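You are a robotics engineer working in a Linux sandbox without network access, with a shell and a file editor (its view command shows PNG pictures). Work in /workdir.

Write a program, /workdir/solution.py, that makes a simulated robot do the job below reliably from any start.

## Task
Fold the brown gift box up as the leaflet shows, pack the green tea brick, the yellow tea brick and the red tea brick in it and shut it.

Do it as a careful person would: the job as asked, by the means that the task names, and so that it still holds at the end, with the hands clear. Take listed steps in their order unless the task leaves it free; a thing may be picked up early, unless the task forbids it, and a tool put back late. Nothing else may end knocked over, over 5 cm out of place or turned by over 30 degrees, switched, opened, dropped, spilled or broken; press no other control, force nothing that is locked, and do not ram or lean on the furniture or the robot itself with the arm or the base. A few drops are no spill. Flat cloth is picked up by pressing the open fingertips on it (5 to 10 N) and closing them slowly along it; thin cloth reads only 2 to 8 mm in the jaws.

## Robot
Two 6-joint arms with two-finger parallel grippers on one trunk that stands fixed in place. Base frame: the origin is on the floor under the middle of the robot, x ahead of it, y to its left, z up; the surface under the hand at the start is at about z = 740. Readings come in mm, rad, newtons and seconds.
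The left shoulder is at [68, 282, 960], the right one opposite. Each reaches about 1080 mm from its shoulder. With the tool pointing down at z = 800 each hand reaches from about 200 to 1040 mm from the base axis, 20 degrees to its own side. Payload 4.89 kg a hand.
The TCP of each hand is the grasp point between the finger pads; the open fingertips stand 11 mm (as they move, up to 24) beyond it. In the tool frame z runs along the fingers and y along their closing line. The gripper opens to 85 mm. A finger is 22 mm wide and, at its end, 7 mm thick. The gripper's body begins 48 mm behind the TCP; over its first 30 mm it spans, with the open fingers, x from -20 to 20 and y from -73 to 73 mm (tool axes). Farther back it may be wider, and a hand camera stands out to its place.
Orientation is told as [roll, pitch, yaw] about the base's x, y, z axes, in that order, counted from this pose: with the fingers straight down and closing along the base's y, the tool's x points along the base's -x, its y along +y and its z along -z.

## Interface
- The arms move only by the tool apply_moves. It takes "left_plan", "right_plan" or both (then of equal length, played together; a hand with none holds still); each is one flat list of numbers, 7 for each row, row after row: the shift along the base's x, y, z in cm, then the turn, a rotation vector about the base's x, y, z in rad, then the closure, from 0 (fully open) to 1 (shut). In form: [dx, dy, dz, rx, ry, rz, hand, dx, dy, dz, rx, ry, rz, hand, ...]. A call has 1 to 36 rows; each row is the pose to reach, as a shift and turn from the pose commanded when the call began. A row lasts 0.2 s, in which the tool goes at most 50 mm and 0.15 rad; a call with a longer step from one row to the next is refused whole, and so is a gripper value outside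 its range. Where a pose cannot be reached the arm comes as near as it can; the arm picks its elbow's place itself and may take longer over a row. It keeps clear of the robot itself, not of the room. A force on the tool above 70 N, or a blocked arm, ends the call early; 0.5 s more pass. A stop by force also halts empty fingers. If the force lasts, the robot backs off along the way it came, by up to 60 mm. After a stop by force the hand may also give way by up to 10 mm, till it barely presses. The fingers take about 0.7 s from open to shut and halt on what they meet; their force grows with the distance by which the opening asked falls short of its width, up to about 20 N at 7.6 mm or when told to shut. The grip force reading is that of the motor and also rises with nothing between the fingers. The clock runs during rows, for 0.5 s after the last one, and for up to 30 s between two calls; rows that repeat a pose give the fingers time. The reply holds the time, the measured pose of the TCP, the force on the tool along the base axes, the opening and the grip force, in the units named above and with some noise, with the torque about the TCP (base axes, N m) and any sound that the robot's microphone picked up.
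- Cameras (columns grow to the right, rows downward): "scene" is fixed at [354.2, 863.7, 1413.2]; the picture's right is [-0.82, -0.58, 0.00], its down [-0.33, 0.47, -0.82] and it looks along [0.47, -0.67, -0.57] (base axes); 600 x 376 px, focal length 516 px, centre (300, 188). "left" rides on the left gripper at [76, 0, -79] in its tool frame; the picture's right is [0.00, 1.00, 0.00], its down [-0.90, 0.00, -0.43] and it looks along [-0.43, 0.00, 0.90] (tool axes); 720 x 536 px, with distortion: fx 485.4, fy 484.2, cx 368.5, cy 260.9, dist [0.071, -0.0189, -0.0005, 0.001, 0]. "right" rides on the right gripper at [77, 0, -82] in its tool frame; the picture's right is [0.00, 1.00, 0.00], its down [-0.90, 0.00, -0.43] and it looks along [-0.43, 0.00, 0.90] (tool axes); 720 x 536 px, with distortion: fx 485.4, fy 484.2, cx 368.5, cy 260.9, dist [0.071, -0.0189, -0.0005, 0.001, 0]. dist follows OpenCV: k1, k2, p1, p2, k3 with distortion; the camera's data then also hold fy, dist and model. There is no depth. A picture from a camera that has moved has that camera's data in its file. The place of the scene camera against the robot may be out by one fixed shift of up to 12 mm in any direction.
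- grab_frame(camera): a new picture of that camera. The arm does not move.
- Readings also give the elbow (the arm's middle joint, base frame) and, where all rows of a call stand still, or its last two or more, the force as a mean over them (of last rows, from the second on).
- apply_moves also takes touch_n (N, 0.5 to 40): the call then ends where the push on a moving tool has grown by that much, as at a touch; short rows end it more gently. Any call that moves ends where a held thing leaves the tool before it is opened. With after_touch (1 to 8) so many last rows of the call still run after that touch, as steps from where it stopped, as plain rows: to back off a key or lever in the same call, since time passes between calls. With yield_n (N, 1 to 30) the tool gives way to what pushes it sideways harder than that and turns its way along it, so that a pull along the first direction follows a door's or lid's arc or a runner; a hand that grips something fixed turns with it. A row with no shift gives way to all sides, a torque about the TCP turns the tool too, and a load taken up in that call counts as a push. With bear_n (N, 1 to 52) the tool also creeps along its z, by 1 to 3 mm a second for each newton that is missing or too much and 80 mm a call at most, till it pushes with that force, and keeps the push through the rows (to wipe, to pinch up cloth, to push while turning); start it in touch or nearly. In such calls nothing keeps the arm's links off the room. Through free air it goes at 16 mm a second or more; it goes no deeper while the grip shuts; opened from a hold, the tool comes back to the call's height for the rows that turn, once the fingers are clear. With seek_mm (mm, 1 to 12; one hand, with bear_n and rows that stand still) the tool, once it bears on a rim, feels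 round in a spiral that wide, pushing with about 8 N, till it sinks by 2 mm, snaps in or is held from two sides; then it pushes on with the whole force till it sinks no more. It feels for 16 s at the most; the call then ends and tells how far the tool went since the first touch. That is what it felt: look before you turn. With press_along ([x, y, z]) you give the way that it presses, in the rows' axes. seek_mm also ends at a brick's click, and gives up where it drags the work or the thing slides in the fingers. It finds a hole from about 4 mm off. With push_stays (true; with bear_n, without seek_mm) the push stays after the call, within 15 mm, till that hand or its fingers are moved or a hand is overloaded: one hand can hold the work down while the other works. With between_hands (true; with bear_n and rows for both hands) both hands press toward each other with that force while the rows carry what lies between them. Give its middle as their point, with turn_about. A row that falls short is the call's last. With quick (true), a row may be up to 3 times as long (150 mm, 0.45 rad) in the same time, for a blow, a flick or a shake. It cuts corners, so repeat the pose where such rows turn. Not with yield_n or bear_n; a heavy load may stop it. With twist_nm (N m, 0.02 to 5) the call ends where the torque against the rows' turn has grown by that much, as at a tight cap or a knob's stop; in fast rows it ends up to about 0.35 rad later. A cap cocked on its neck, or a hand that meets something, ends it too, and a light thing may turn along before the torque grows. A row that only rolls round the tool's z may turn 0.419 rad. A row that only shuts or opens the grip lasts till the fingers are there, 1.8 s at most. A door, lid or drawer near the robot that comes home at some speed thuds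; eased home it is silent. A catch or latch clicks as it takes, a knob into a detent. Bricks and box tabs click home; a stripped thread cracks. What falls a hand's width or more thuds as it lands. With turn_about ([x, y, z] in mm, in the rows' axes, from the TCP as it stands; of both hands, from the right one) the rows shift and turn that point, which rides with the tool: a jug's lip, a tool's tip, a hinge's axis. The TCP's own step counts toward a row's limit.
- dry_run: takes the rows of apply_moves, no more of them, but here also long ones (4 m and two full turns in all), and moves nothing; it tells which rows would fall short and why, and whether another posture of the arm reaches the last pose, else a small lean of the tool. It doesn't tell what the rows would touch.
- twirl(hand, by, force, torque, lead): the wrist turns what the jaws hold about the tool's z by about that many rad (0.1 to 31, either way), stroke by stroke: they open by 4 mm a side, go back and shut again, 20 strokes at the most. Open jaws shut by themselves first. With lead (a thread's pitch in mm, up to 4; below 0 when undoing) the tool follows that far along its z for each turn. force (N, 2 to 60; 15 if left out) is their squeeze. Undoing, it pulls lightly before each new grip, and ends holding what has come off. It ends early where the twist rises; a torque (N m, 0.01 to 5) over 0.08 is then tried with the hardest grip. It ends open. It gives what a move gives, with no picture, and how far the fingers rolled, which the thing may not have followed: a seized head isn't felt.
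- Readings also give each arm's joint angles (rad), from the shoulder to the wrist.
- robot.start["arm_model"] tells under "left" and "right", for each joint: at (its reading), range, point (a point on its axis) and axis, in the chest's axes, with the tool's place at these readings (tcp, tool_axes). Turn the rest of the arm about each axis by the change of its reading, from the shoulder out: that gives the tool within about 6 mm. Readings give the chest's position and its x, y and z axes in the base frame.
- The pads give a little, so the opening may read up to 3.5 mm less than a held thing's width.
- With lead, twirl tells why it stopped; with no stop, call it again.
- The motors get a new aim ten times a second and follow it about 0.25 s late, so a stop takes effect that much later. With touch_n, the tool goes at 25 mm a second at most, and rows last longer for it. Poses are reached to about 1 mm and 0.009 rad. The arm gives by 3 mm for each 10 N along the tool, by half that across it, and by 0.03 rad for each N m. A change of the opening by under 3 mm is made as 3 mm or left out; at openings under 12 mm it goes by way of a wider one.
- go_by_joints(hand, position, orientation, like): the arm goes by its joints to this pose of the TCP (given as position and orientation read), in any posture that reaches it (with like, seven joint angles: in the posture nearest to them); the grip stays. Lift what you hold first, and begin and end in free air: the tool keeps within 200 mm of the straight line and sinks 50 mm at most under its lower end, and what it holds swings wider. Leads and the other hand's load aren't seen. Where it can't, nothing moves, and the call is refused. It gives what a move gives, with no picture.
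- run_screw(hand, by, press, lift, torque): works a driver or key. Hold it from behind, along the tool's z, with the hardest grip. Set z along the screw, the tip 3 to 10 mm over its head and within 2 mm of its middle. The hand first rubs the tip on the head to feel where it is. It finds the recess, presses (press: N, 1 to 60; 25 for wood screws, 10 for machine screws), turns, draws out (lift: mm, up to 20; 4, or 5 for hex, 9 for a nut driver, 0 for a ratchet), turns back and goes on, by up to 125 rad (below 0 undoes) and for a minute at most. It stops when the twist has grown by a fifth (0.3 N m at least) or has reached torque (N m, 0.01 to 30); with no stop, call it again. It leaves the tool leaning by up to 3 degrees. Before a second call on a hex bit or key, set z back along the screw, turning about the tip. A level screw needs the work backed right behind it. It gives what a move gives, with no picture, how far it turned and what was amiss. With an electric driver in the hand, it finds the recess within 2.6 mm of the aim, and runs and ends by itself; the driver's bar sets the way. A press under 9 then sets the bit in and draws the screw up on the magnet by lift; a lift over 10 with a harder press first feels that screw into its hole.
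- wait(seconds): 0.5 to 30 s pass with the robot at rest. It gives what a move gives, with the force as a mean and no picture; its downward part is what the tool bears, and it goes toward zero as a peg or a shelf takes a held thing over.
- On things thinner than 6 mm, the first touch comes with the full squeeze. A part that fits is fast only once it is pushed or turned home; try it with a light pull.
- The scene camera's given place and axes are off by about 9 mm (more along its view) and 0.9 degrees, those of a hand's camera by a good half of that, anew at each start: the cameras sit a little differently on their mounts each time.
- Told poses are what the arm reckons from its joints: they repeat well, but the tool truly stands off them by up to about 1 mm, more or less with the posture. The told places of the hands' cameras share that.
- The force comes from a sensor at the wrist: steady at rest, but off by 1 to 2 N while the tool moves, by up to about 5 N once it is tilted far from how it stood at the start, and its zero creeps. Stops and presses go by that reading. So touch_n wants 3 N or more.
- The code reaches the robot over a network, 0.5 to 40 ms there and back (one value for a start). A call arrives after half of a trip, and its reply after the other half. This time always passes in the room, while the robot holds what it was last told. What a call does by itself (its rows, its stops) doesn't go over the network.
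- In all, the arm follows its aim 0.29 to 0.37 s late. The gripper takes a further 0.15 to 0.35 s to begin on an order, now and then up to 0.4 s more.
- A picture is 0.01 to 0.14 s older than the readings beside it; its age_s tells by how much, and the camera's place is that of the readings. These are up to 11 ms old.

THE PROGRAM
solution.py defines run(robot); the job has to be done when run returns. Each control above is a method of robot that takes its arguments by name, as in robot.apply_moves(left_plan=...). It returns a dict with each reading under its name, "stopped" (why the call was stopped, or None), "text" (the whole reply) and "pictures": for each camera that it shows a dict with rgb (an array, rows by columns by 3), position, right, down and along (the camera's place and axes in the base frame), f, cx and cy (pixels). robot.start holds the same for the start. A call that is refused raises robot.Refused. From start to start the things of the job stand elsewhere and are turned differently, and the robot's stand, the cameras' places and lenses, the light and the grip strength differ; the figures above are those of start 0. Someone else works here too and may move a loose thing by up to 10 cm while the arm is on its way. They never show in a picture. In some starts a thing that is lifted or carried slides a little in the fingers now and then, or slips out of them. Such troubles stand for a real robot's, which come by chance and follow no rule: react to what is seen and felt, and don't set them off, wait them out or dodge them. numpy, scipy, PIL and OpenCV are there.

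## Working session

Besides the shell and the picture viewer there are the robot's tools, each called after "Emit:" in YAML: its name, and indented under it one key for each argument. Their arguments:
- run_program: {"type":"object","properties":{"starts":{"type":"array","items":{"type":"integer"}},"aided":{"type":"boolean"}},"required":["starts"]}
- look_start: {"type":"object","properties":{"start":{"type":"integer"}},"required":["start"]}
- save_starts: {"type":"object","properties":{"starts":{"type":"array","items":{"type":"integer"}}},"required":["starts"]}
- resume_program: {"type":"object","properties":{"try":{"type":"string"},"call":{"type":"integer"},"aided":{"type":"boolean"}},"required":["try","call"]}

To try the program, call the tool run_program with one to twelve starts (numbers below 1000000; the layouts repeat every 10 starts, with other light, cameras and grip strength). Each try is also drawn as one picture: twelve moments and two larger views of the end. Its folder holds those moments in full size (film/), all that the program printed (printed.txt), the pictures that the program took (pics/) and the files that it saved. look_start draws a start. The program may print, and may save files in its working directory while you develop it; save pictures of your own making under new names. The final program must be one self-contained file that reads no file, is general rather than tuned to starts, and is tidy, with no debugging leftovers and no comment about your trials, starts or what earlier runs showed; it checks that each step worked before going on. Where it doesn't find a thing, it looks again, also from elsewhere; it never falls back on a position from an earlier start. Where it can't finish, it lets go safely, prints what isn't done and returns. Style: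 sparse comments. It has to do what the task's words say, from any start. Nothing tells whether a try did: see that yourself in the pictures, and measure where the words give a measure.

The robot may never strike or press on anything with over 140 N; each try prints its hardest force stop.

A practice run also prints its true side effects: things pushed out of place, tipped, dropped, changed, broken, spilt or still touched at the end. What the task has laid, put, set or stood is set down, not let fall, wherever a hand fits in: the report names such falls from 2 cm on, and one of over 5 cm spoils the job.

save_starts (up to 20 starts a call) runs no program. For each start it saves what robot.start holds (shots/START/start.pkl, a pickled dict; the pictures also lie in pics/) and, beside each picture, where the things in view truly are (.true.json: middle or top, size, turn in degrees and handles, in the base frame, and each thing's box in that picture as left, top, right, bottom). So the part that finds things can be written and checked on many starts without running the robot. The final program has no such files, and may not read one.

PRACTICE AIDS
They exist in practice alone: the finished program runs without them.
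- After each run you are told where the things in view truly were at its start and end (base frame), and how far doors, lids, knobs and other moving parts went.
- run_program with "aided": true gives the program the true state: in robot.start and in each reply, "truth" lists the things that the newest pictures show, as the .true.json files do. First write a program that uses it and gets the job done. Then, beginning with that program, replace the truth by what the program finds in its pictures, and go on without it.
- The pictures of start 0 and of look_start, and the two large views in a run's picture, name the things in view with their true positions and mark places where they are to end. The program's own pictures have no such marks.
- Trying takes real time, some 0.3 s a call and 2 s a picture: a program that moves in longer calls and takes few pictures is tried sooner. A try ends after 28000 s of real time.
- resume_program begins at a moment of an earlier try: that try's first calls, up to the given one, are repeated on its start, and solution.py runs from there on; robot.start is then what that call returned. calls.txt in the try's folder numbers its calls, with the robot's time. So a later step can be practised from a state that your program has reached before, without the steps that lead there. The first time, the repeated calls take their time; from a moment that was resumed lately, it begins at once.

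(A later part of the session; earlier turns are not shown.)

```bash
cd /workdir && cat src/b_model.py src/c_sight.py
```

```text
# The blank in its own frame: x runs from the front wall to the lid, the origin is the middle of the floor.
CARD = 1.4
FLOOR_X, FLOOR_Y, WALL, LID = 64.0, 86.5, 45.0, 119.0
WALL_TOP = WALL + 2 * CARD
BRICK = np.array([56.0, 40.0, 18.0])
LABEL = np.array([46.3, 28.7])


def make_panels():
    """name: (parent, point on the crease, axis of the crease, convex outline)"""
    def both(half):
        return half + [(x, -y) for x, y in half[::-1]]

    panels = {
        'floor': (None, (0, 0), (0, 1), both([(-64, 86.5), (64, 86.5)])),
        'front wall': ('floor', (-64, 0), (0, 1), both([(-109, 87.5), (-64, 86)])),
        'wall top': ('front wall', (-109, 0), (0, 1), both([(-115.4, 84), (-109, 84)])),
        'inner wall': ('wall top', (-115.4, 0), (0, 1), both([(-157.5, 81), (-115.4, 84)])),
        'back wall': ('floor', (64, 0), (0, -1), both([(64, 86.5), (109, 86.5)])),
        'lid': ('back wall', (109, 0), (0, -1), both([(109, 82.6), (228, 82.6)])),
        'flap': ('lid', (228, 0), (0, -1), both([(228, 77), (264.4, 66)]))}
    for name, s in SIGN.items():
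        for part, parent, point, axis, outline in (
                ('side', 'floor', (0, 86.5), (s, 0), [(-61, 86.5), (-61, 131.5), (61, 131.5), (61, 86.5)]),
                ('front ear', name + ' side', (-60.7, 0), (0, 1),
                 [(-60.7, 89.5), (-117, 89.5), (-117, 120), (-98, 130), (-60.7, 130)]),
                ('back ear', name + ' side', (60.7, 0), (0, -1),
                 [(60.7, 89.5), (112, 89.5), (112, 120), (93, 130), (60.7, 130)]),
                ('tab', 'inner wall', (-157.5, 0), (0, 1), [(-157.5, 30), (-160.6, 32), (-160.6, 63), (-157.5, 65)]),
                ('wing', 'lid', (0, 82.6), (s, 0),
                 [(114, 82.6), (118, 94), (130, 105), (143, 113), (155, 119), (206, 119), (221, 82.6)])):
            panels[f'{name} {part}'] = (parent, (point[0], s * point[1]), axis, [(x, s * y) for x, y in outline])
    return panels


PANELS = make_panels()
OUTLINES = [np.array(panel[3], float) for panel in PANELS.values()]
FLAT = {'x': 0.0, 'y': 0.0, 'yaw': 0.0, **{name: 0.0 for name in PANELS}}


def rim_points():
    """Points along the panels' rims: panel number, place, outward direction."""
    found = []
    for number, outline in enumerate(OUTLINES):
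        for a, b in zip(outline, np.roll(outline, -1, 0)):
            length = np.linalg.norm(b - a)
            out = np.array([b[1] - a[1], a[0] - b[0]]) / length
            out *= np.sign(out @ (a - outline.mean(0)))
            count = int(length / 6)
            found += [(number, *(a + (b - a) * (i + 0.5) / count), *(b - a) / length, *out) for i in range(count)]
    found = np.array(found)
    return found[:, 0].astype(int), found[:, 1:3], found[:, 3:5], found[:, 5:7]


RIM_PANEL, RIM_PLACE, RIM_ALONG, RIM_OUT = rim_points()


def panel_frames(state):
    """Axes and origins of all panels. The floor's angle tips the tray about its back crease."""
    frames = {None: (turn([0, 0, state['yaw']]), np.array([state['x'], state['y'], CARD]))}
    bends = turn([np.r_[panel[2], 0] * state[name] for name, panel in PANELS.items()])
    for (name, (parent, point, _, _)), bend in zip(PANELS.items(), bends):
        axes, origin = frames[parent]
        point = np.array([FLOOR_X if parent is None else point[0], point[1], 0])
        frames[name] = (axes @ bend, origin + axes @ (point - bend @ point))
    return np.array([frames[n][0] for n in PANELS]), np.array([frames[n][1] for n in PANELS])


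def slabs(state):
    """The corners of each panel, on both of its faces."""
    return [np.vstack([outline @ axes[:, :2].T + origin + face * axes[:, 2] for face in (-CARD, CARD)])
            for outline, axes, origin in zip(OUTLINES, *panel_frames(state))]


def rim(state, index, face):
    axes, origins = panel_frames(state)
    panel = RIM_PANEL[index]
    return np.einsum('nij,nj->ni', axes[panel], np.c_[RIM_PLACE[index], face]) + origins[panel]


def cuboid(xs, ys, zs):
    return np.array([(x, y, z) for x in xs for y in ys for z in zs], float)


MAT_COLOUR = np.array([98.0, 148.0, 133.0])
CELL = 5.0


def disc(size):
    return cv2.getStructuringElement(cv2.MORPH_ELLIPSE, (size, size))


def fill_hull(canvas, pixels):
    corners = cv2.convexHull(np.round(np.clip(pixels, -2000, 2000) * 8).astype(np.int32))
    cv2.fillConvexPoly(canvas, corners, 1, cv2.LINE_8, 3)


def sample(image, pixels, how=cv2.INTER_LINEAR):
    pixels = np.asarray(pixels, np.float32)
    flat = pixels.ndim == 2
    if flat and not len(pixels):
        return np.zeros((0, *image.shape[2:]))
    values = cv2.remap(image, pixels[None] if flat else pixels, None, how)
    return values[0] if flat else values


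def between_pixels(image, pixels):
    pixels = np.clip(pixels, 0, np.array(image.shape[::-1]) - 1.001)
    (u, v), (a, b) = pixels.astype(int).T, (pixels % 1).T
    return ((image[v, u] * (1 - a) + image[v, u + 1] * a) * (1 - b)
            + (image[v + 1, u] * (1 - a) + image[v + 1, u + 1] * a) * b)


class Camera:
    """What is learnt about a hand's camera: how it sits on its mount, and its colour cast."""

    def __init__(self):
        self.mount = np.zeros(6)
        self.gain = None

    def balanced(self, rgb):
        if self.gain is None:
            r, g, b = np.moveaxis(rgb, -1, 0)
            mat = (g > 1.2 * r) & (g > 0.95 * b) & (g > 50)
            if mat.mean() < 0.1:
                return rgb
            gain = MAT_COLOUR / np.median(rgb[mat], 0)
            self.gain = (gain / gain.mean()).astype(np.float32)
        return rgb * self.gain


class View:
    def __init__(self, picture, camera, pose):
        self.camera = camera
        self.place = np.array(picture['position']) - [0, 0, TABLE]
        self.axes = np.array([picture[key] for key in ('right', 'down', 'along')])
        self.focal = np.array([picture['f'], picture.get('fy', picture['f'])])
        self.middle = np.array([picture['cx'], picture['cy']])
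        lens = np.array([[self.focal[0], 0, self.middle[0]], [0, self.focal[1], self.middle[1]], [0, 0, 1]])
        rgb = cv2.undistort(np.asarray(picture['rgb'], np.float32), lens, np.array(picture.get('dist', [0] * 5), float))
        self.rgb = camera.balanced(cv2.GaussianBlur(rgb, (0, 0), 0.8))
        self.free = self.unhidden(pose, 30 if not camera.mount.any() else 16)
        r, g, b = np.moveaxis(self.rgb, -1, 0)
        card = ((r - b) > 0.025 * (r + g + b) + 1) & (r > 0.75 * g)
        self.mat = ((g > 1.2 * r) & (g > b) & (g > 30)).astype(np.uint8)
        self.card = cv2.morphologyEx(card.astype(np.uint8), cv2.MORPH_CLOSE, disc(5))
        self.card = cv2.morphologyEx(self.card, cv2.MORPH_OPEN, disc(5))
        outside, inside = (cv2.distanceTransform(m, cv2.DIST_L2, 5) for m in (1 - self.card, self.card))
        self.gap = cv2.GaussianBlur(np.clip(outside - inside + self.card - 0.5, -60, 60), (0, 0), 1)
        black = (r + g + b < 0.3 * np.median(g) + 25) & (self.card == 0)
        self.free &= 1 - cv2.dilate(cv2.morphologyEx(black.astype(np.uint8), cv2.MORPH_OPEN, disc(3)), disc(7))
        self.vote = (2 * self.card.astype(np.float32) - 1) * self.free

    def unhidden(self, pose, margin):
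        """The pixels that the hand's own fingers leave free."""
        hidden = np.zeros(self.rgb.shape[:2], np.uint8)
        for s in (1, -1):
            half = pose[6] / 2
            pad = cuboid((-11, 11), (s * half, s * (half + 7)), (0, -37))
            back = cuboid((-11, 11), (s * half, s * (half + 14)), (-10, -45))
            link = cuboid((-12, 12), (s * half * 0.8, s * (half + 33)), (-46, -85))
            for part in (np.r_[pad, back], link):
                fill_hull(hidden, self.pixels(part @ tool_axes(pose).T + pose[:3]))
        border = np.pad(self.rgb.max(2)[1:-1, 1:-1] == 0, 1, constant_values=True).astype(np.uint8)
        return 1 - (cv2.dilate(hidden, disc(2 * margin + 1)) | cv2.dilate(border, disc(17)))

    def frame(self):
        mount = self.camera.mount
        return self.place + mount[:3] @ self.axes, turn(mount[3:]) @ self.axes

    def pixels(self, points):
        place, axes = self.frame()
        seen = (points - place) @ axes.T
        return seen[..., :2] / np.maximum(seen[..., 2:], 1) * self.focal + self.middle

    def ground(self, pixels, z=0.0):
        place, axes = self.frame()
        rays = np.c_[(pixels - self.middle) / self.focal, np.ones(len(pixels))] @ axes
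        return (place + rays * (z - place[2]) / np.minimum(rays[:, 2:], -0.05))[:, :2]

    def from_above(self, image, xs, ys):
        x, y = np.meshgrid(xs, ys)
        return sample(image, self.pixels(np.stack([x, y, 0 * x], -1)))

    def cover(self, parts):
        canvas = np.zeros(self.card.shape, np.uint8)
        for part in parts:
            fill_hull(canvas, self.pixels(part))
        return canvas

    def outline(self, state):
        """The rim points that stand out against the background here, and the face on which they do."""
        every = np.arange(len(RIM_PANEL))
        axes = panel_frames(state)[0][RIM_PANEL]
        middle = rim(state, every, 0 * every)
        at = self.pixels(middle)
        along, out = (self.pixels(middle + np.einsum('nij,nj->ni', axes[..., :2], way)) - at
                      for way in (RIM_ALONG, RIM_OUT))
        normal = along[:, ::-1] * [1, -1] / np.maximum(np.linalg.norm(along, axis=1, keepdims=True), 1e-6)
        normal *= np.where((normal * out).sum(1) < 0, -1, 1)[:, None]
        face = CARD * np.sign(((self.pixels(middle + axes[..., 2]) - at) * normal).sum(1))
        at, cover = self.pixels(rim(state, every, face)), self.cover(slabs(state))
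        good = sample(self.free, at, cv2.INTER_NEAREST) > 0
        for way in (2, 6):
            good &= sample(cover, at + way * normal, cv2.INTER_NEAREST) == 0
        return every[good], face[good]

    def bricks(self, z):
        """colour: (x, y, yaw, height of the top) of each brick whose label shows near height z."""
        low, high = self.rgb.min(2), self.rgb.max(2)
        white = (low > 0.8 * high) & (low > 0.55 * np.percentile(self.rgb[..., 1], 80))
        white = cv2.morphologyEx(white.astype(np.uint8), cv2.MORPH_OPEN, disc(3))
        found = {}
        for contour in cv2.findContours(white, cv2.RETR_EXTERNAL, cv2.CHAIN_APPROX_NONE)[0]:
            if cv2.contourArea(contour) < 150:
                continue
            hull = cv2.convexHull(self.ground(contour[:, 0], z).astype(np.float32))
            centre, size, yaw = cv2.minAreaRect(hull)
            yaw, size = (yaw, np.array(size)) if size[0] > size[1] else (yaw + 90, np.array(size[::-1]))
            if np.abs(size / LABEL - 1).max() > 0.3 or cv2.contourArea(hull) < 0.85 * size.prod():
                continue
            brick = self.brick(np.array(centre), wrap(yaw, 180), size, z)
            if brick:
                found[brick[0]] = brick[1]
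        return found

    def brick(self, centre, yaw, size, z):
        """Traces a label's four edges and reads the colour around it."""
        depth, sides, colours = np.arange(-4, 4.1, 0.25), [], []
        for k in range(4):
            out, half = unit(yaw + 90 * k), size[k % 2] / 2
            across = np.linspace(-0.35, 0.35, 12) * size[1 - k % 2]
            points = centre + across[:, None, None] * unit(yaw + 90 * k + 90) + (half + depth)[:, None] * out
            colour = sample(self.rgb, self.pixels(np.dstack([points, np.full(points.shape[:2], z)])))
            low = colour.min(2)
            level = (low[:, depth < 0].max(1) + low[:, depth > 0].min(1))[:, None] / 2
            fall = np.maximum(-np.diff(low), 0) * (np.abs(low[:, 1:] - level) < 0.7 * np.ptp(low, axis=1)[:, None] / 2)
            reach = half + (fall * (depth[1:] - 0.125)).sum(1) / np.maximum(fall.sum(1), 1e-6)
            sides.append(np.polyfit(across, reach, 1))
            colours.append(np.median(colour[:, depth > 0][np.arange(12), low[:, depth > 0].argmin(1)], 0))
        r, g, b = np.median(colours, 0)
        tests = {'green': g > 1.35 * r and g > 1.2 * b, 'red': r > 1.55 * g, 'yellow': min(r, g) > 1.35 * b}
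        names = [name for name, passed in tests.items() if passed]
        if not names:
            return None
        slope, reach = np.array(sides).T
        centre = centre + flat_turn(yaw) @ (reach[:2] - reach[2:]) / 2
        yaw -= np.degrees(np.average(slope, weights=[1, 3, 1, 3]))
        eye = self.frame()[0][2]
        top = eye - (eye - z) * LABEL.sum() / reach.sum()
        return names[0], np.r_[centre, yaw, top]


def search(views, state, yaws, within):
    """The place and turn at which the box's shape covers the most card."""
    half, steps = 80, int(within / CELL)
    grid = np.arange(-half - steps, half + steps + 1) * CELL
    origin = np.array([state['x'], state['y']])
    votes = [view.from_above(view.vote, origin[0] + grid, origin[1] + grid) for view in views]
    best = -np.inf, state
    for yaw in yaws:
        parts, score = slabs({**state, 'yaw': yaw}), 0
        for view, vote in zip(views, votes):
            shape, eye = np.zeros((2 * half + 1,) * 2, np.uint8), view.frame()[0]
            for part in parts:
                shadow = eye[:2] + (part[:, :2] - eye[:2]) * eye[2] / (eye[2] - part[:, 2:])
                fill_hull(shape, (shadow - origin) / CELL + half)
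            score = score + cv2.matchTemplate(vote, shape.astype(np.float32), cv2.TM_CCORR)
        if score.max() > best[0]:
            dy, dx = (np.array(np.unravel_index(score.argmax(), score.shape)) - steps) * CELL
            best = score.max(), {**state, 'x': origin[0] + dx, 'y': origin[1] + dy, 'yaw': yaw}
    return best[1]


def scan(views, state, name, angles):
    """The angle of one crease at which the box's shape covers the most card."""
    def score(angle):
        parts = slabs({**state, name: angle})
        return sum(float((view.cover(parts) * view.vote).sum()) for view in views) - 2 * abs(angle - state[name])
    return {**state, name: float(max([state[name], *angles], key=score))}


def fit(views, state, loose=(), cameras=()):
    """Lays the box's outline on the pictures. Returns the state and the share of the outline that fits."""
    names = ['x', 'y', 'yaw', *loose]
    first = np.r_[[state[n] for n in names], np.zeros(6 * len(cameras) + 1)]
    doubt = np.r_[[50] * 3, [6] * len(loose), [2, 2, 2, 0.25, 0.25, 0.25] * len(cameras), 0.2]
    values = first.copy()

    def unpack(values):
        for i, camera in enumerate(cameras):
            camera.mount = values[len(names) + 6 * i:][:6].copy()
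        return {**state, **dict(zip(names, values))}

    def gaps(values):
        axes, origins = panel_frames(unpack(values))
        found = []
        for view, (index, face) in zip(views, outlines):
            panel = RIM_PANEL[index]
            points = np.einsum('nij,nj->ni', axes[panel], np.c_[RIM_PLACE[index], face]) + origins[panel]
            found.append(between_pixels(view.gap, view.pixels(points)) + values[-1])
        return np.concatenate(found)

    def misfit(values):
        gap = gaps(values)
        return np.r_[np.sign(gap) * scale * np.sqrt(np.log1p((gap / scale) ** 2)), (values - first) / doubt]

    for scale in (8, 3, 1.2):
        outlines = [view.outline(unpack(values)) for view in views]
        values = least_squares(misfit, values, max_nfev=15, ftol=1e-4).x
    gap = gaps(values)
    return unpack(values), float((np.abs(gap) < 3).sum() / max(len(gap), 60))


def table_edge(views, state):
    """Where the mat's near edge crosses y = 0, and the turn of its normal."""
    xs, ys, points = np.arange(450.0, 800), np.arange(-400.0, 400, 8), []
    for view in views:
        free = view.free * (1 - cv2.dilate(view.cover(slabs(state)), disc(21)))
        mat, free = (view.from_above(image.astype(np.float32), xs, ys) for image in (view.mat, free))
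        for y, row, known in zip(ys, mat, free):
            i = int(np.argmax(np.convolve(row > 0.5, np.ones(12), 'valid') == 12))
            if i > 20 and known[i - 20:i + 12].min() > 0.9 and row[i - 20:i - 3].max() < 0.5:
                points.append((xs[i] - 0.5, y))
    if len(points) < 15:
        return None
    x, y = np.array(points).T
    line = least_squares(lambda p: np.r_[p[0] + p[1] * y - x, 30 * p[1]], [np.median(x), 0], loss='cauchy').x
    return line[0], -np.degrees(np.arctan(line[1]))
```

```bash
cd /workdir && sed -n 1,400p src/d_job.py
```

```text
COLOURS = ('green', 'yellow', 'red')
SIDES = ['left side', 'right side']
EARS = [f'{side} {end} ear' for side in HANDS for end in ('back', 'front')]
WINGS = ['left wing', 'right wing']
LID_PARTS = WINGS + ['flap', 'back wall', 'lid']
NEAR_CORNER = (-11, 0, 0)
# Which end of the side, how far the ear is bent, and the least of that which it has to keep.
EAR_FOLDS = {'back': (1, 145, 78), 'front': (-1, 134, 62)}
# Places in the tray, best first: x toward the front wall, y, and the width by which the brick is gripped.
SLOTS = ((26, -26, 56), (-28, -26, 56), (-1, 40, 40), (-1, 47, 40), (-1, -47, 40),
         (26, 34, 56), (-28, 34, 56), (26, -34, 56), (-28, -34, 56))


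class Frame:
    def __init__(self, origin, yaw):
        self.origin, self.yaw, self.axes = np.array(origin, float), yaw, flat_turn(yaw)

    def point(self, x, y):
        return self.origin + self.axes @ [x, y]

    def local(self, point):
        return (point[..., :2] - self.origin) @ self.axes

    def pose(self, point, lean=(0, 0), spin=0, opening=0, corner=(0, 0, 0)):
        return hand_pose([*self.point(*point[:2]), point[2]], self.axes @ lean, spin + self.yaw, opening, corner)


def beneath(angle, radius):
    """How far out and how high a point on a panel's outer face is, from its crease."""
    out, up = unit(angle)
    return radius * out + CARD * up, CARD + radius * up - CARD * out


def viewpoint(hand, target, distance, lean, spin=0):
    """The pose from which the camera has the target in the part of its picture that the fingers leave free."""
    sighted = np.array([76, 0, -103]) + distance * np.array([-0.25, 0, 0.97])
    return first_reachable(hand, (hand_pose([*target, 0], (lean[0] - more, lean[1]), spin, corner=sighted)
                                  for more in range(0, 41, 4)))


class Eyes:
    """Keeps track of the box, the bricks and the table's edge."""

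    def __init__(self, robot):
        self.robot = robot
        self.arms = Arms(robot)
        self.cameras = {hand: Camera() for hand in HANDS}
        self.box = dict(FLAT)
        self.bricks = {}
        self.overview = []
        self.edge = None

    def picture(self, hand):
        pose = self.arms.measured(hand, self.arms.pose[hand])
        picture = self.robot.grab_frame(camera=hand)['pictures'][hand]
        return View(picture, self.cameras[hand], pose)

    def pictures(self, poses, z=220):
        self.arms.travel(poses, z, rest=2)
        return [self.picture(hand) for hand in poses]

    def sweep(self, attempt):
        views, y = [], (210, 140, 330)[attempt]
        for x, lean in ((640, 0), (740, -18)):
            views += self.pictures({h: hand_pose([x, SIGN[h] * y, 330], (lean, 0)) for h in HANDS})
        self.overview = list(views)
        return views

    def survey(self):
        """Finds everything, and fits the cameras' mounts to views of the blank from all round."""
        for attempt in range(3):
            views = self.sweep(attempt)
            blank = search(views, {**FLAT, 'x': 800.0}, np.arange(-180, 180, 5), 300)
            frame = Frame((blank['x'], blank['y']), blank['yaw'])
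            for hand in HANDS:
                self.arms.travel({OTHER[hand]: self.arms.aside(OTHER[hand])}, 220)
                notch = min(frame.point(115, 90), frame.point(115, -90), key=lambda p: p[0] - SIGN[hand] * p[1])
                for target, distance, spin in ((frame.point(50, 0), 390, -80), (notch, 200, -80),
                                               (notch, 200, 80), (frame.point(50, 0), 390, 80)):
                    views += self.pictures({hand: viewpoint(hand, target, distance, (-8, 0), spin)}, 80)
            self.box, share = fit(views, blank, cameras=list(self.cameras.values()))
            edge = table_edge(views, self.box)
            if share > 0.8 and edge:
                self.edge = Frame((edge[0] - 2, 0), edge[1])
                self.note_bricks(views)
                return
            self.arms.travel({h: self.arms.aside(h) for h in HANDS}, 220)
        raise Trouble('the blank was not found')

    def note_bricks(self, views):
        nearest = {}
        for view in views:
            for colour, brick in view.bricks(BRICK[2]).items():
                far = np.linalg.norm(brick[:2] - view.place[:2])
                if far < nearest.get(colour, np.inf):
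                    nearest[colour], self.bricks[colour] = far, brick[:3]

    def find_brick(self, colour):
        for attempt in range(3):
            if colour not in self.bricks:
                self.note_bricks(self.sweep(attempt))
        if colour not in self.bricks:
            raise Trouble(f'the {colour} brick was not found')
        return self.bricks[colour]

    def look(self, loose=(), scanned=(), slant=0, middle=40):
        """Measures the box's place and the creases that are loose; the scanned ones may be at any angle."""
        for attempt in range(3):
            target = self.ahead().point(middle, 0)
            views = self.pictures({h: viewpoint(h, target, 420, (slant - 8 * attempt, SIGN[h] * 22)) for h in HANDS})
            box = search(views, self.box, self.box['yaw'] + np.arange(-20, 21, 4) * (1 + 3 * attempt), 150)
            box, share = fit(views, box, loose)
            for name in scanned:
                box = scan(views, box, name, range(0, 131, 6))
            if scanned:
                box, share = fit(views, box, loose)
            if share > 0.7:
                self.box = box
                return views
        raise Trouble('the box is not in the shape that it should have')

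    def box_has_moved(self):
        """Whether the hands, from where they are, see the mat where the box should be."""
        views = [self.picture(hand) for hand in HANDS]
        covers = [view.cover(slabs(self.box)) & view.free for view in views]
        bare = sum(int((cover & view.mat).sum()) for cover, view in zip(covers, views))
        return bare > 0.06 * sum(int(cover.sum()) for cover in covers)

    def is_bare(self, point):
        xs, ys = (middle + np.arange(-70.0, 71, 10) for middle in point)
        mat = sum(int(view.from_above(view.mat & view.free, xs, ys).sum()) for view in self.overview)
        return mat > 0.8 * sum(int(view.from_above(view.free, xs, ys).sum()) for view in self.overview)

    def clear_of_box(self, pose):
        """Whether a hand in this pose, with a brick in it, keeps off the parts of the box that stand up."""
        half = pose[6] / 2
        hand = np.vstack([cuboid((-11, 11), (-half - 16, -half, half, half + 16), [0]), cuboid((-28, 28), (-20, 20), [7]),
                          cuboid((-15, 15), (-75, 75), [-80]), cuboid((50, 100), (-25, 25), [-85]),
                          cuboid((-40, 40), (-40, 40), [-115])]) @ tool_axes(pose).T + pose[:3]
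        hand[:, :2] = self.ahead().local(hand)
        parts = [part for part in slabs({**self.box, 'x': 0, 'y': 0, 'yaw': 0}) if part[:, 2].max() > 15]
        return not any(((hand > part.min(0) - (8, 8, 200)) & (hand < part.max(0) + 8)).all(1).any() for part in parts)

    def ahead(self):
        """The box's frame with x toward the lid."""
        return Frame((self.box['x'], self.box['y']), wrap(self.box['yaw']))

    def behind(self):
        """The box's frame with x toward the front wall."""
        return Frame((self.box['x'], self.box['y']), wrap(self.box['yaw'] + 180))


class Job(Eyes):
    def __init__(self, robot):
        super().__init__(robot)
        self.held = {}
        self.packed = {}

    # Bricks

    def grip_on(self, hand, brick, spin, width):
        """The pose for gripping a brick, leaning toward the shoulder where it lies far off."""
        spin += wrap(brick[2] - spin, 90)
        grip = first_reachable(hand, (hand_pose([*brick[:2], 50], -lean * unit(wrap(spin, 180)), spin, width + 24)
                                      for lean in range(0, 41, 4)))
        return at_height(grip, 7 + 0.06 * np.linalg.norm(grip[3:5]))

    def ways_to_grip(self, hand, brick, wanted):
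        """Spin and width of each grip that the box leaves room for, the best first."""
        ways = [(wrap(brick[2] + 90 * k), BRICK[1 - k % 2]) for k in range(4)]
        ways = [way for way in ways if abs(way[0]) < 140 and self.clear_of_box(self.grip_on(hand, brick, *way))]
        if not ways:
            raise Trouble('a brick lies too near the box to be gripped')
        return sorted(ways, key=lambda way: (way[1] != wanted, abs(way[0])))

    def pick(self, colour, wanted=None):
        """Takes up a brick, by the width wanted if that can be done, and returns the hand that holds it."""
        arms, misses = self.arms, 0
        for _ in range(10):
            brick = self.find_brick(colour)
            hand = 'left' if brick[1] > 0 else 'right'
            ways = self.ways_to_grip(hand, brick, wanted)
            spin, width = ways[misses // 2 % len(ways)]
            grip = self.grip_on(hand, brick, spin, width)
            arms.travel({OTHER[hand]: arms.aside(OTHER[hand]), hand: eased(hand, backed(grip, 120))}, 220, rest=2)
            for nearer in (True, False):
                seen = self.picture(hand).bricks(BRICK[2]).get(colour)
                if seen is None:
                    del self.bricks[colour]
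                    break
                moved = np.linalg.norm(seen[:2] - brick[:2])
                self.bricks[colour] = brick = seen[:3]
                if moved > (25 if nearer else 8):
                    break
                grip = self.grip_on(hand, brick, spin, width)
                if nearer:
                    arms.move({hand: [eased(hand, backed(grip, 75)), backed(grip, 32)]}, rest=3)
            else:
                arms.move({hand: backed(grip, 26)}, rest=0)
                if arms.move({hand: grip}, 4, touch=6):
                    arms.move({hand: opened(grip, width - 10)}, rest=3)
                    if abs(arms.width(hand) - width) < 4:
                        self.held[hand] = colour, width, grip[2]
                        del self.bricks[colour]
                        return hand
                    arms.move({hand: grip}, rest=3)
                arms.lift(60, hand, step=15)
                misses += 1
        raise Trouble(f'the {colour} brick could not be gripped')

    def shift(self, hand, *path):
        """Moves a brick. Returns whether it is still in the fingers."""
        arms, width = self.arms, self.held[hand][1]
        kept = arms.move({hand: [opened(eased(hand, pose), width - 10) for pose in path]}, 25, laden=True)
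        if kept and arms.width(hand) > width - 7:
            return True
        del self.held[hand]
        arms.move({hand: opened(arms.pose[hand], width + 8)}, rest=3)
        return False

    def carry(self, hand, *goals):
        """Takes a brick over each goal in turn, as low as the box allows. Returns whether it is still held."""
        for goal in goals:
            start = self.arms.pose[hand]
            for z in (35, 72, 175):
                way = at_height(start, z), opened(at_height(goal, z), start[6])
                if all(self.clear_of_box(eased(hand, pose)) for pose in np.linspace(*way, 40)):
                    break
            if not self.shift(hand, *way):
                return False
        return True

    def set_down(self, hand, surface, clearance):
        """Lowers the brick and lets it go, unless something is in the way."""
        arms = self.arms
        _, width, height = self.held[hand]
        above, goal = arms.pose[hand], at_height(arms.pose[hand], surface + height - 0.5)
        if not arms.move({hand: goal}, 4, touch=5, laden=True):
            if arms.pose[hand][2] > goal[2] + 12 and arms.width(hand) > width - 7:
                arms.move({hand: above}, 10)
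                return False
        arms.move({hand: opened(arms.pose[hand], width + clearance)}, rest=3)
        del self.held[hand]
        arms.lift(70, hand, step=12)
        return True

    def in_the_way(self, point):
        """Whether a brick here could be met by the blank on its way to the edge, or by the folding."""
        start, end = self.ahead().point(35, 0), self.edge.point(110, 0)
        return min(np.linalg.norm(point - p) for p in np.linspace(start, end, 10)) < 290

    def clear_bricks(self):
        for _ in range(10):
            awkward = [c for c in COLOURS if self.in_the_way(self.find_brick(c)[:2]) or self.bricks[c][0] > 930]
            if not awkward:
                return
            self.park(self.pick(awkward[0]))
        raise Trouble('the bricks could not be moved out of the way')

    def park(self, hand):
        (colour, width, _), grip = self.held[hand], self.arms.pose[hand]
        spots = [self.edge.point(x, SIGN[hand] * y) for y in (370, 410, 450) for x in range(130, 241, 20)]
        spots = [p for p in spots if not self.in_the_way(p) and reachable(hand, hand_pose([*p, 130]))
                 and all(np.linalg.norm(p - brick[:2]) > 100 for brick in self.bricks.values())]
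        lean = np.linalg.norm(grip[3:5])
        for spot in sorted(spots, key=lambda p: (not self.is_bare(p), np.linalg.norm(p - grip[:2]))):
            if not self.carry(hand, hand_pose([*spot, 0], (lean if abs(grip[5]) > 90 else -lean, 0))):
                return
            if self.set_down(hand, 0, 20):
                self.bricks[colour] = np.r_[spot, 90 * (width == BRICK[0])]
                return
        raise Trouble('there is no room to put a brick aside')

    # The flat blank

    def line_up(self, slack=1):
        """Drags the blank to the table's edge, front wall first, so that a finger can get under its panels."""
        for _ in range(12):
            now = self.ahead()
            x, y = self.edge.local(now.origin)
            askew = wrap(self.edge.yaw - now.yaw)
            if abs(askew) < slack and abs(x - 24) < 2.5 * slack and abs(y) < 25:
                return
            middle = now.point(35, 0)
            room = (self.edge.local(middle)[0] - 20) / 95
            most = 2 * np.degrees(np.arcsin(np.clip(room, 0, 0.55)))
            goal = self.edge.point(24 + 35 if abs(askew) < 20 else 110, 0)
            self.drag(middle, goal, np.clip(askew, -most, most))
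            self.note_bricks(self.look())
            self.clear_bricks()
        raise Trouble('the blank could not be lined up with the edge')

    def drag(self, start, goal, angle):
        span, lean = (95, 12) if max(self.box[name] for name in SIDES) < 10 else (50, 20)

        def fingers(share, z):
            across = span * unit(self.edge.yaw + 90 + angle * (share - 0.5))
            middle = start + (goal - start) * share
            return {h: hand_pose([*middle + s * across, z], (0, s * lean), s * -90 + angle * (share - 0.5))
                    for h, s in SIGN.items()}

        self.arms.travel(fingers(0, 15), 120, rest=2)
        if self.box_has_moved():
            return
        self.arms.move(fingers(0, 1), 5)
        path = [fingers(share, 1) for share in np.linspace(0, 1, 13)]
        self.arms.move({h: [row[h] for row in path] for h in HANDS}, 10)
        self.arms.lift(20, *HANDS, step=6)
        place = goal + flat_turn(angle) @ (self.ahead().origin - start)
        self.box.update(x=place[0], y=place[1], yaw=self.box['yaw'] + angle)

    def hold(self, frame, hand, point, lean=(0, 25), z=90):
        """Presses the card to the table with one finger."""
        s = SIGN[hand]
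        finger = eased(hand, frame.pose([*point, 15], (lean[0], s * lean[1]), s * -90))
        self.arms.travel({hand: finger}, z, rest=0)
        self.arms.move({hand: at_height(finger, -4)}, 6)

    # The tray

    def fold_side(self, hand, top):
        arms, frame, s = self.arms, self.ahead(), SIGN[hand]

        def finger(out, z, lean=35):
            return frame.pose([-50, s * (FLOOR_Y + out), z], (-6, s * lean), s * -90, corner=NEAR_CORNER)

        def bender(angle):
            return finger(*beneath(angle, 34), np.interp(angle, [90, 145], [35, 14]))

        arms.travel({hand: finger(64, 90)}, 90)
        self.hold(frame, OTHER[hand], (8, -s * 10))
        arms.move({hand: [finger(64, 20), finger(64, -16), finger(36, -16)]
                   + [bender(a) for a in np.linspace(-26, top, 26)]})
        arms.wait(20)
        arms.move({hand: [bender(a) for a in np.linspace(top, 50, 12)] + [finger(44, 40), finger(44, 90)]})
        arms.lift(90, OTHER[hand], step=20)

    def fold_sides(self):
        for attempt in range(3):
            self.line_up(4)
            for hand in HANDS:
                if self.box[hand + ' side'] < 78:
                    self.fold_side(hand, 158 + 5 * attempt)
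                    self.box.update({hand + ' side': 90, hand + ' front ear': -24, hand + ' back ear': -24})
            self.look(SIDES + EARS, SIDES)
            if min(self.box[name] for name in SIDES) >= 78:
                return
        raise Trouble('the sides do not stay up')

    def fold_ear(self, hand, end, top):
        arms, frame, s = self.arms, self.ahead(), SIGN[hand]

        def finger(angle, z=14):
            x, y = flat_turn(angle) @ [40, -12]
            return frame.pose([end * (60.7 + x), s * (88 - y), z], (0, s * 8), s * -90)

        arms.travel({hand: finger(-48)}, 70, rest=0)
        arms.move({hand: [finger(a) for a in np.linspace(-48, top, 26)]})
        arms.wait(10)
        arms.move({hand: [finger(a) for a in np.linspace(top, 45, 10)] + [finger(45, 90)]})

    def fold_ears(self):
        for attempt in range(3):
            for hand, s in SIGN.items():
                ends = [end for end in EAR_FOLDS if self.box[f'{hand} {end} ear'] < EAR_FOLDS[end][2]]
                if ends:
                    self.arms.travel({hand: self.ahead().pose([60, s * 180, 120], (0, s * 8), s * -90)}, 90)
                    self.hold(self.ahead(), OTHER[hand], (8, -s * 25))
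                    for end in ends:
                        self.fold_ear(hand, EAR_FOLDS[end][0], EAR_FOLDS[end][1] + 6 * attempt)
                        self.box[f'{hand} {end} ear'] = 84
                    self.arms.lift(90, OTHER[hand], step=20)
            self.look(SIDES + EARS, EARS)
            if all(self.box[f'{hand} {end} ear'] >= EAR_FOLDS[end][2] for hand in HANDS for end in EAR_FOLDS):
                return
        raise Trouble('the ears do not stay folded in')

    def roll_front(self):
        """Raises the front wall and rolls its inner part over the ears."""
        arms, frame = self.arms, self.ahead()

        def lifter(out, z):
            return frame.pose([-FLOOR_X - out, 0, z], (-35, 0), corner=NEAR_CORNER)

        def roller(angle):
            lean = -np.interp(angle, [0, 30, 90, 150], [35, 30, 10, 0])
            with_edge = 90 - angle > -lean
            crease = np.array([np.interp(angle, [30, 60], [-64, -66.5]), WALL + CARD])
            x, z = crease + flat_turn(90 - angle) @ [42 if with_edge else 29, np.interp(angle, [60, 180], [1.4, 6.4])]
            return frame.pose([x, 0, z], (lean, 0), 90, corner=(0, -6.5 if with_edge else 6.5, 0))

        arms.travel({'right': lifter(126, 90)}, 90)
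        self.hold(frame, 'left', (45, 0), (20, 8))
        arms.move({'right': [lifter(126, -30), lifter(76, -30)] + [lifter(*beneath(a, 78)) for a in range(-20, 86, 5)]})
        arms.move({'right': roller(-5)})
        for first, last in ((0, 60), (60, 100), (100, 150)):
            arms.move({'right': [roller(a) for a in np.arange(first, last + 1, 2.5)]})
        arms.wait(10)
```

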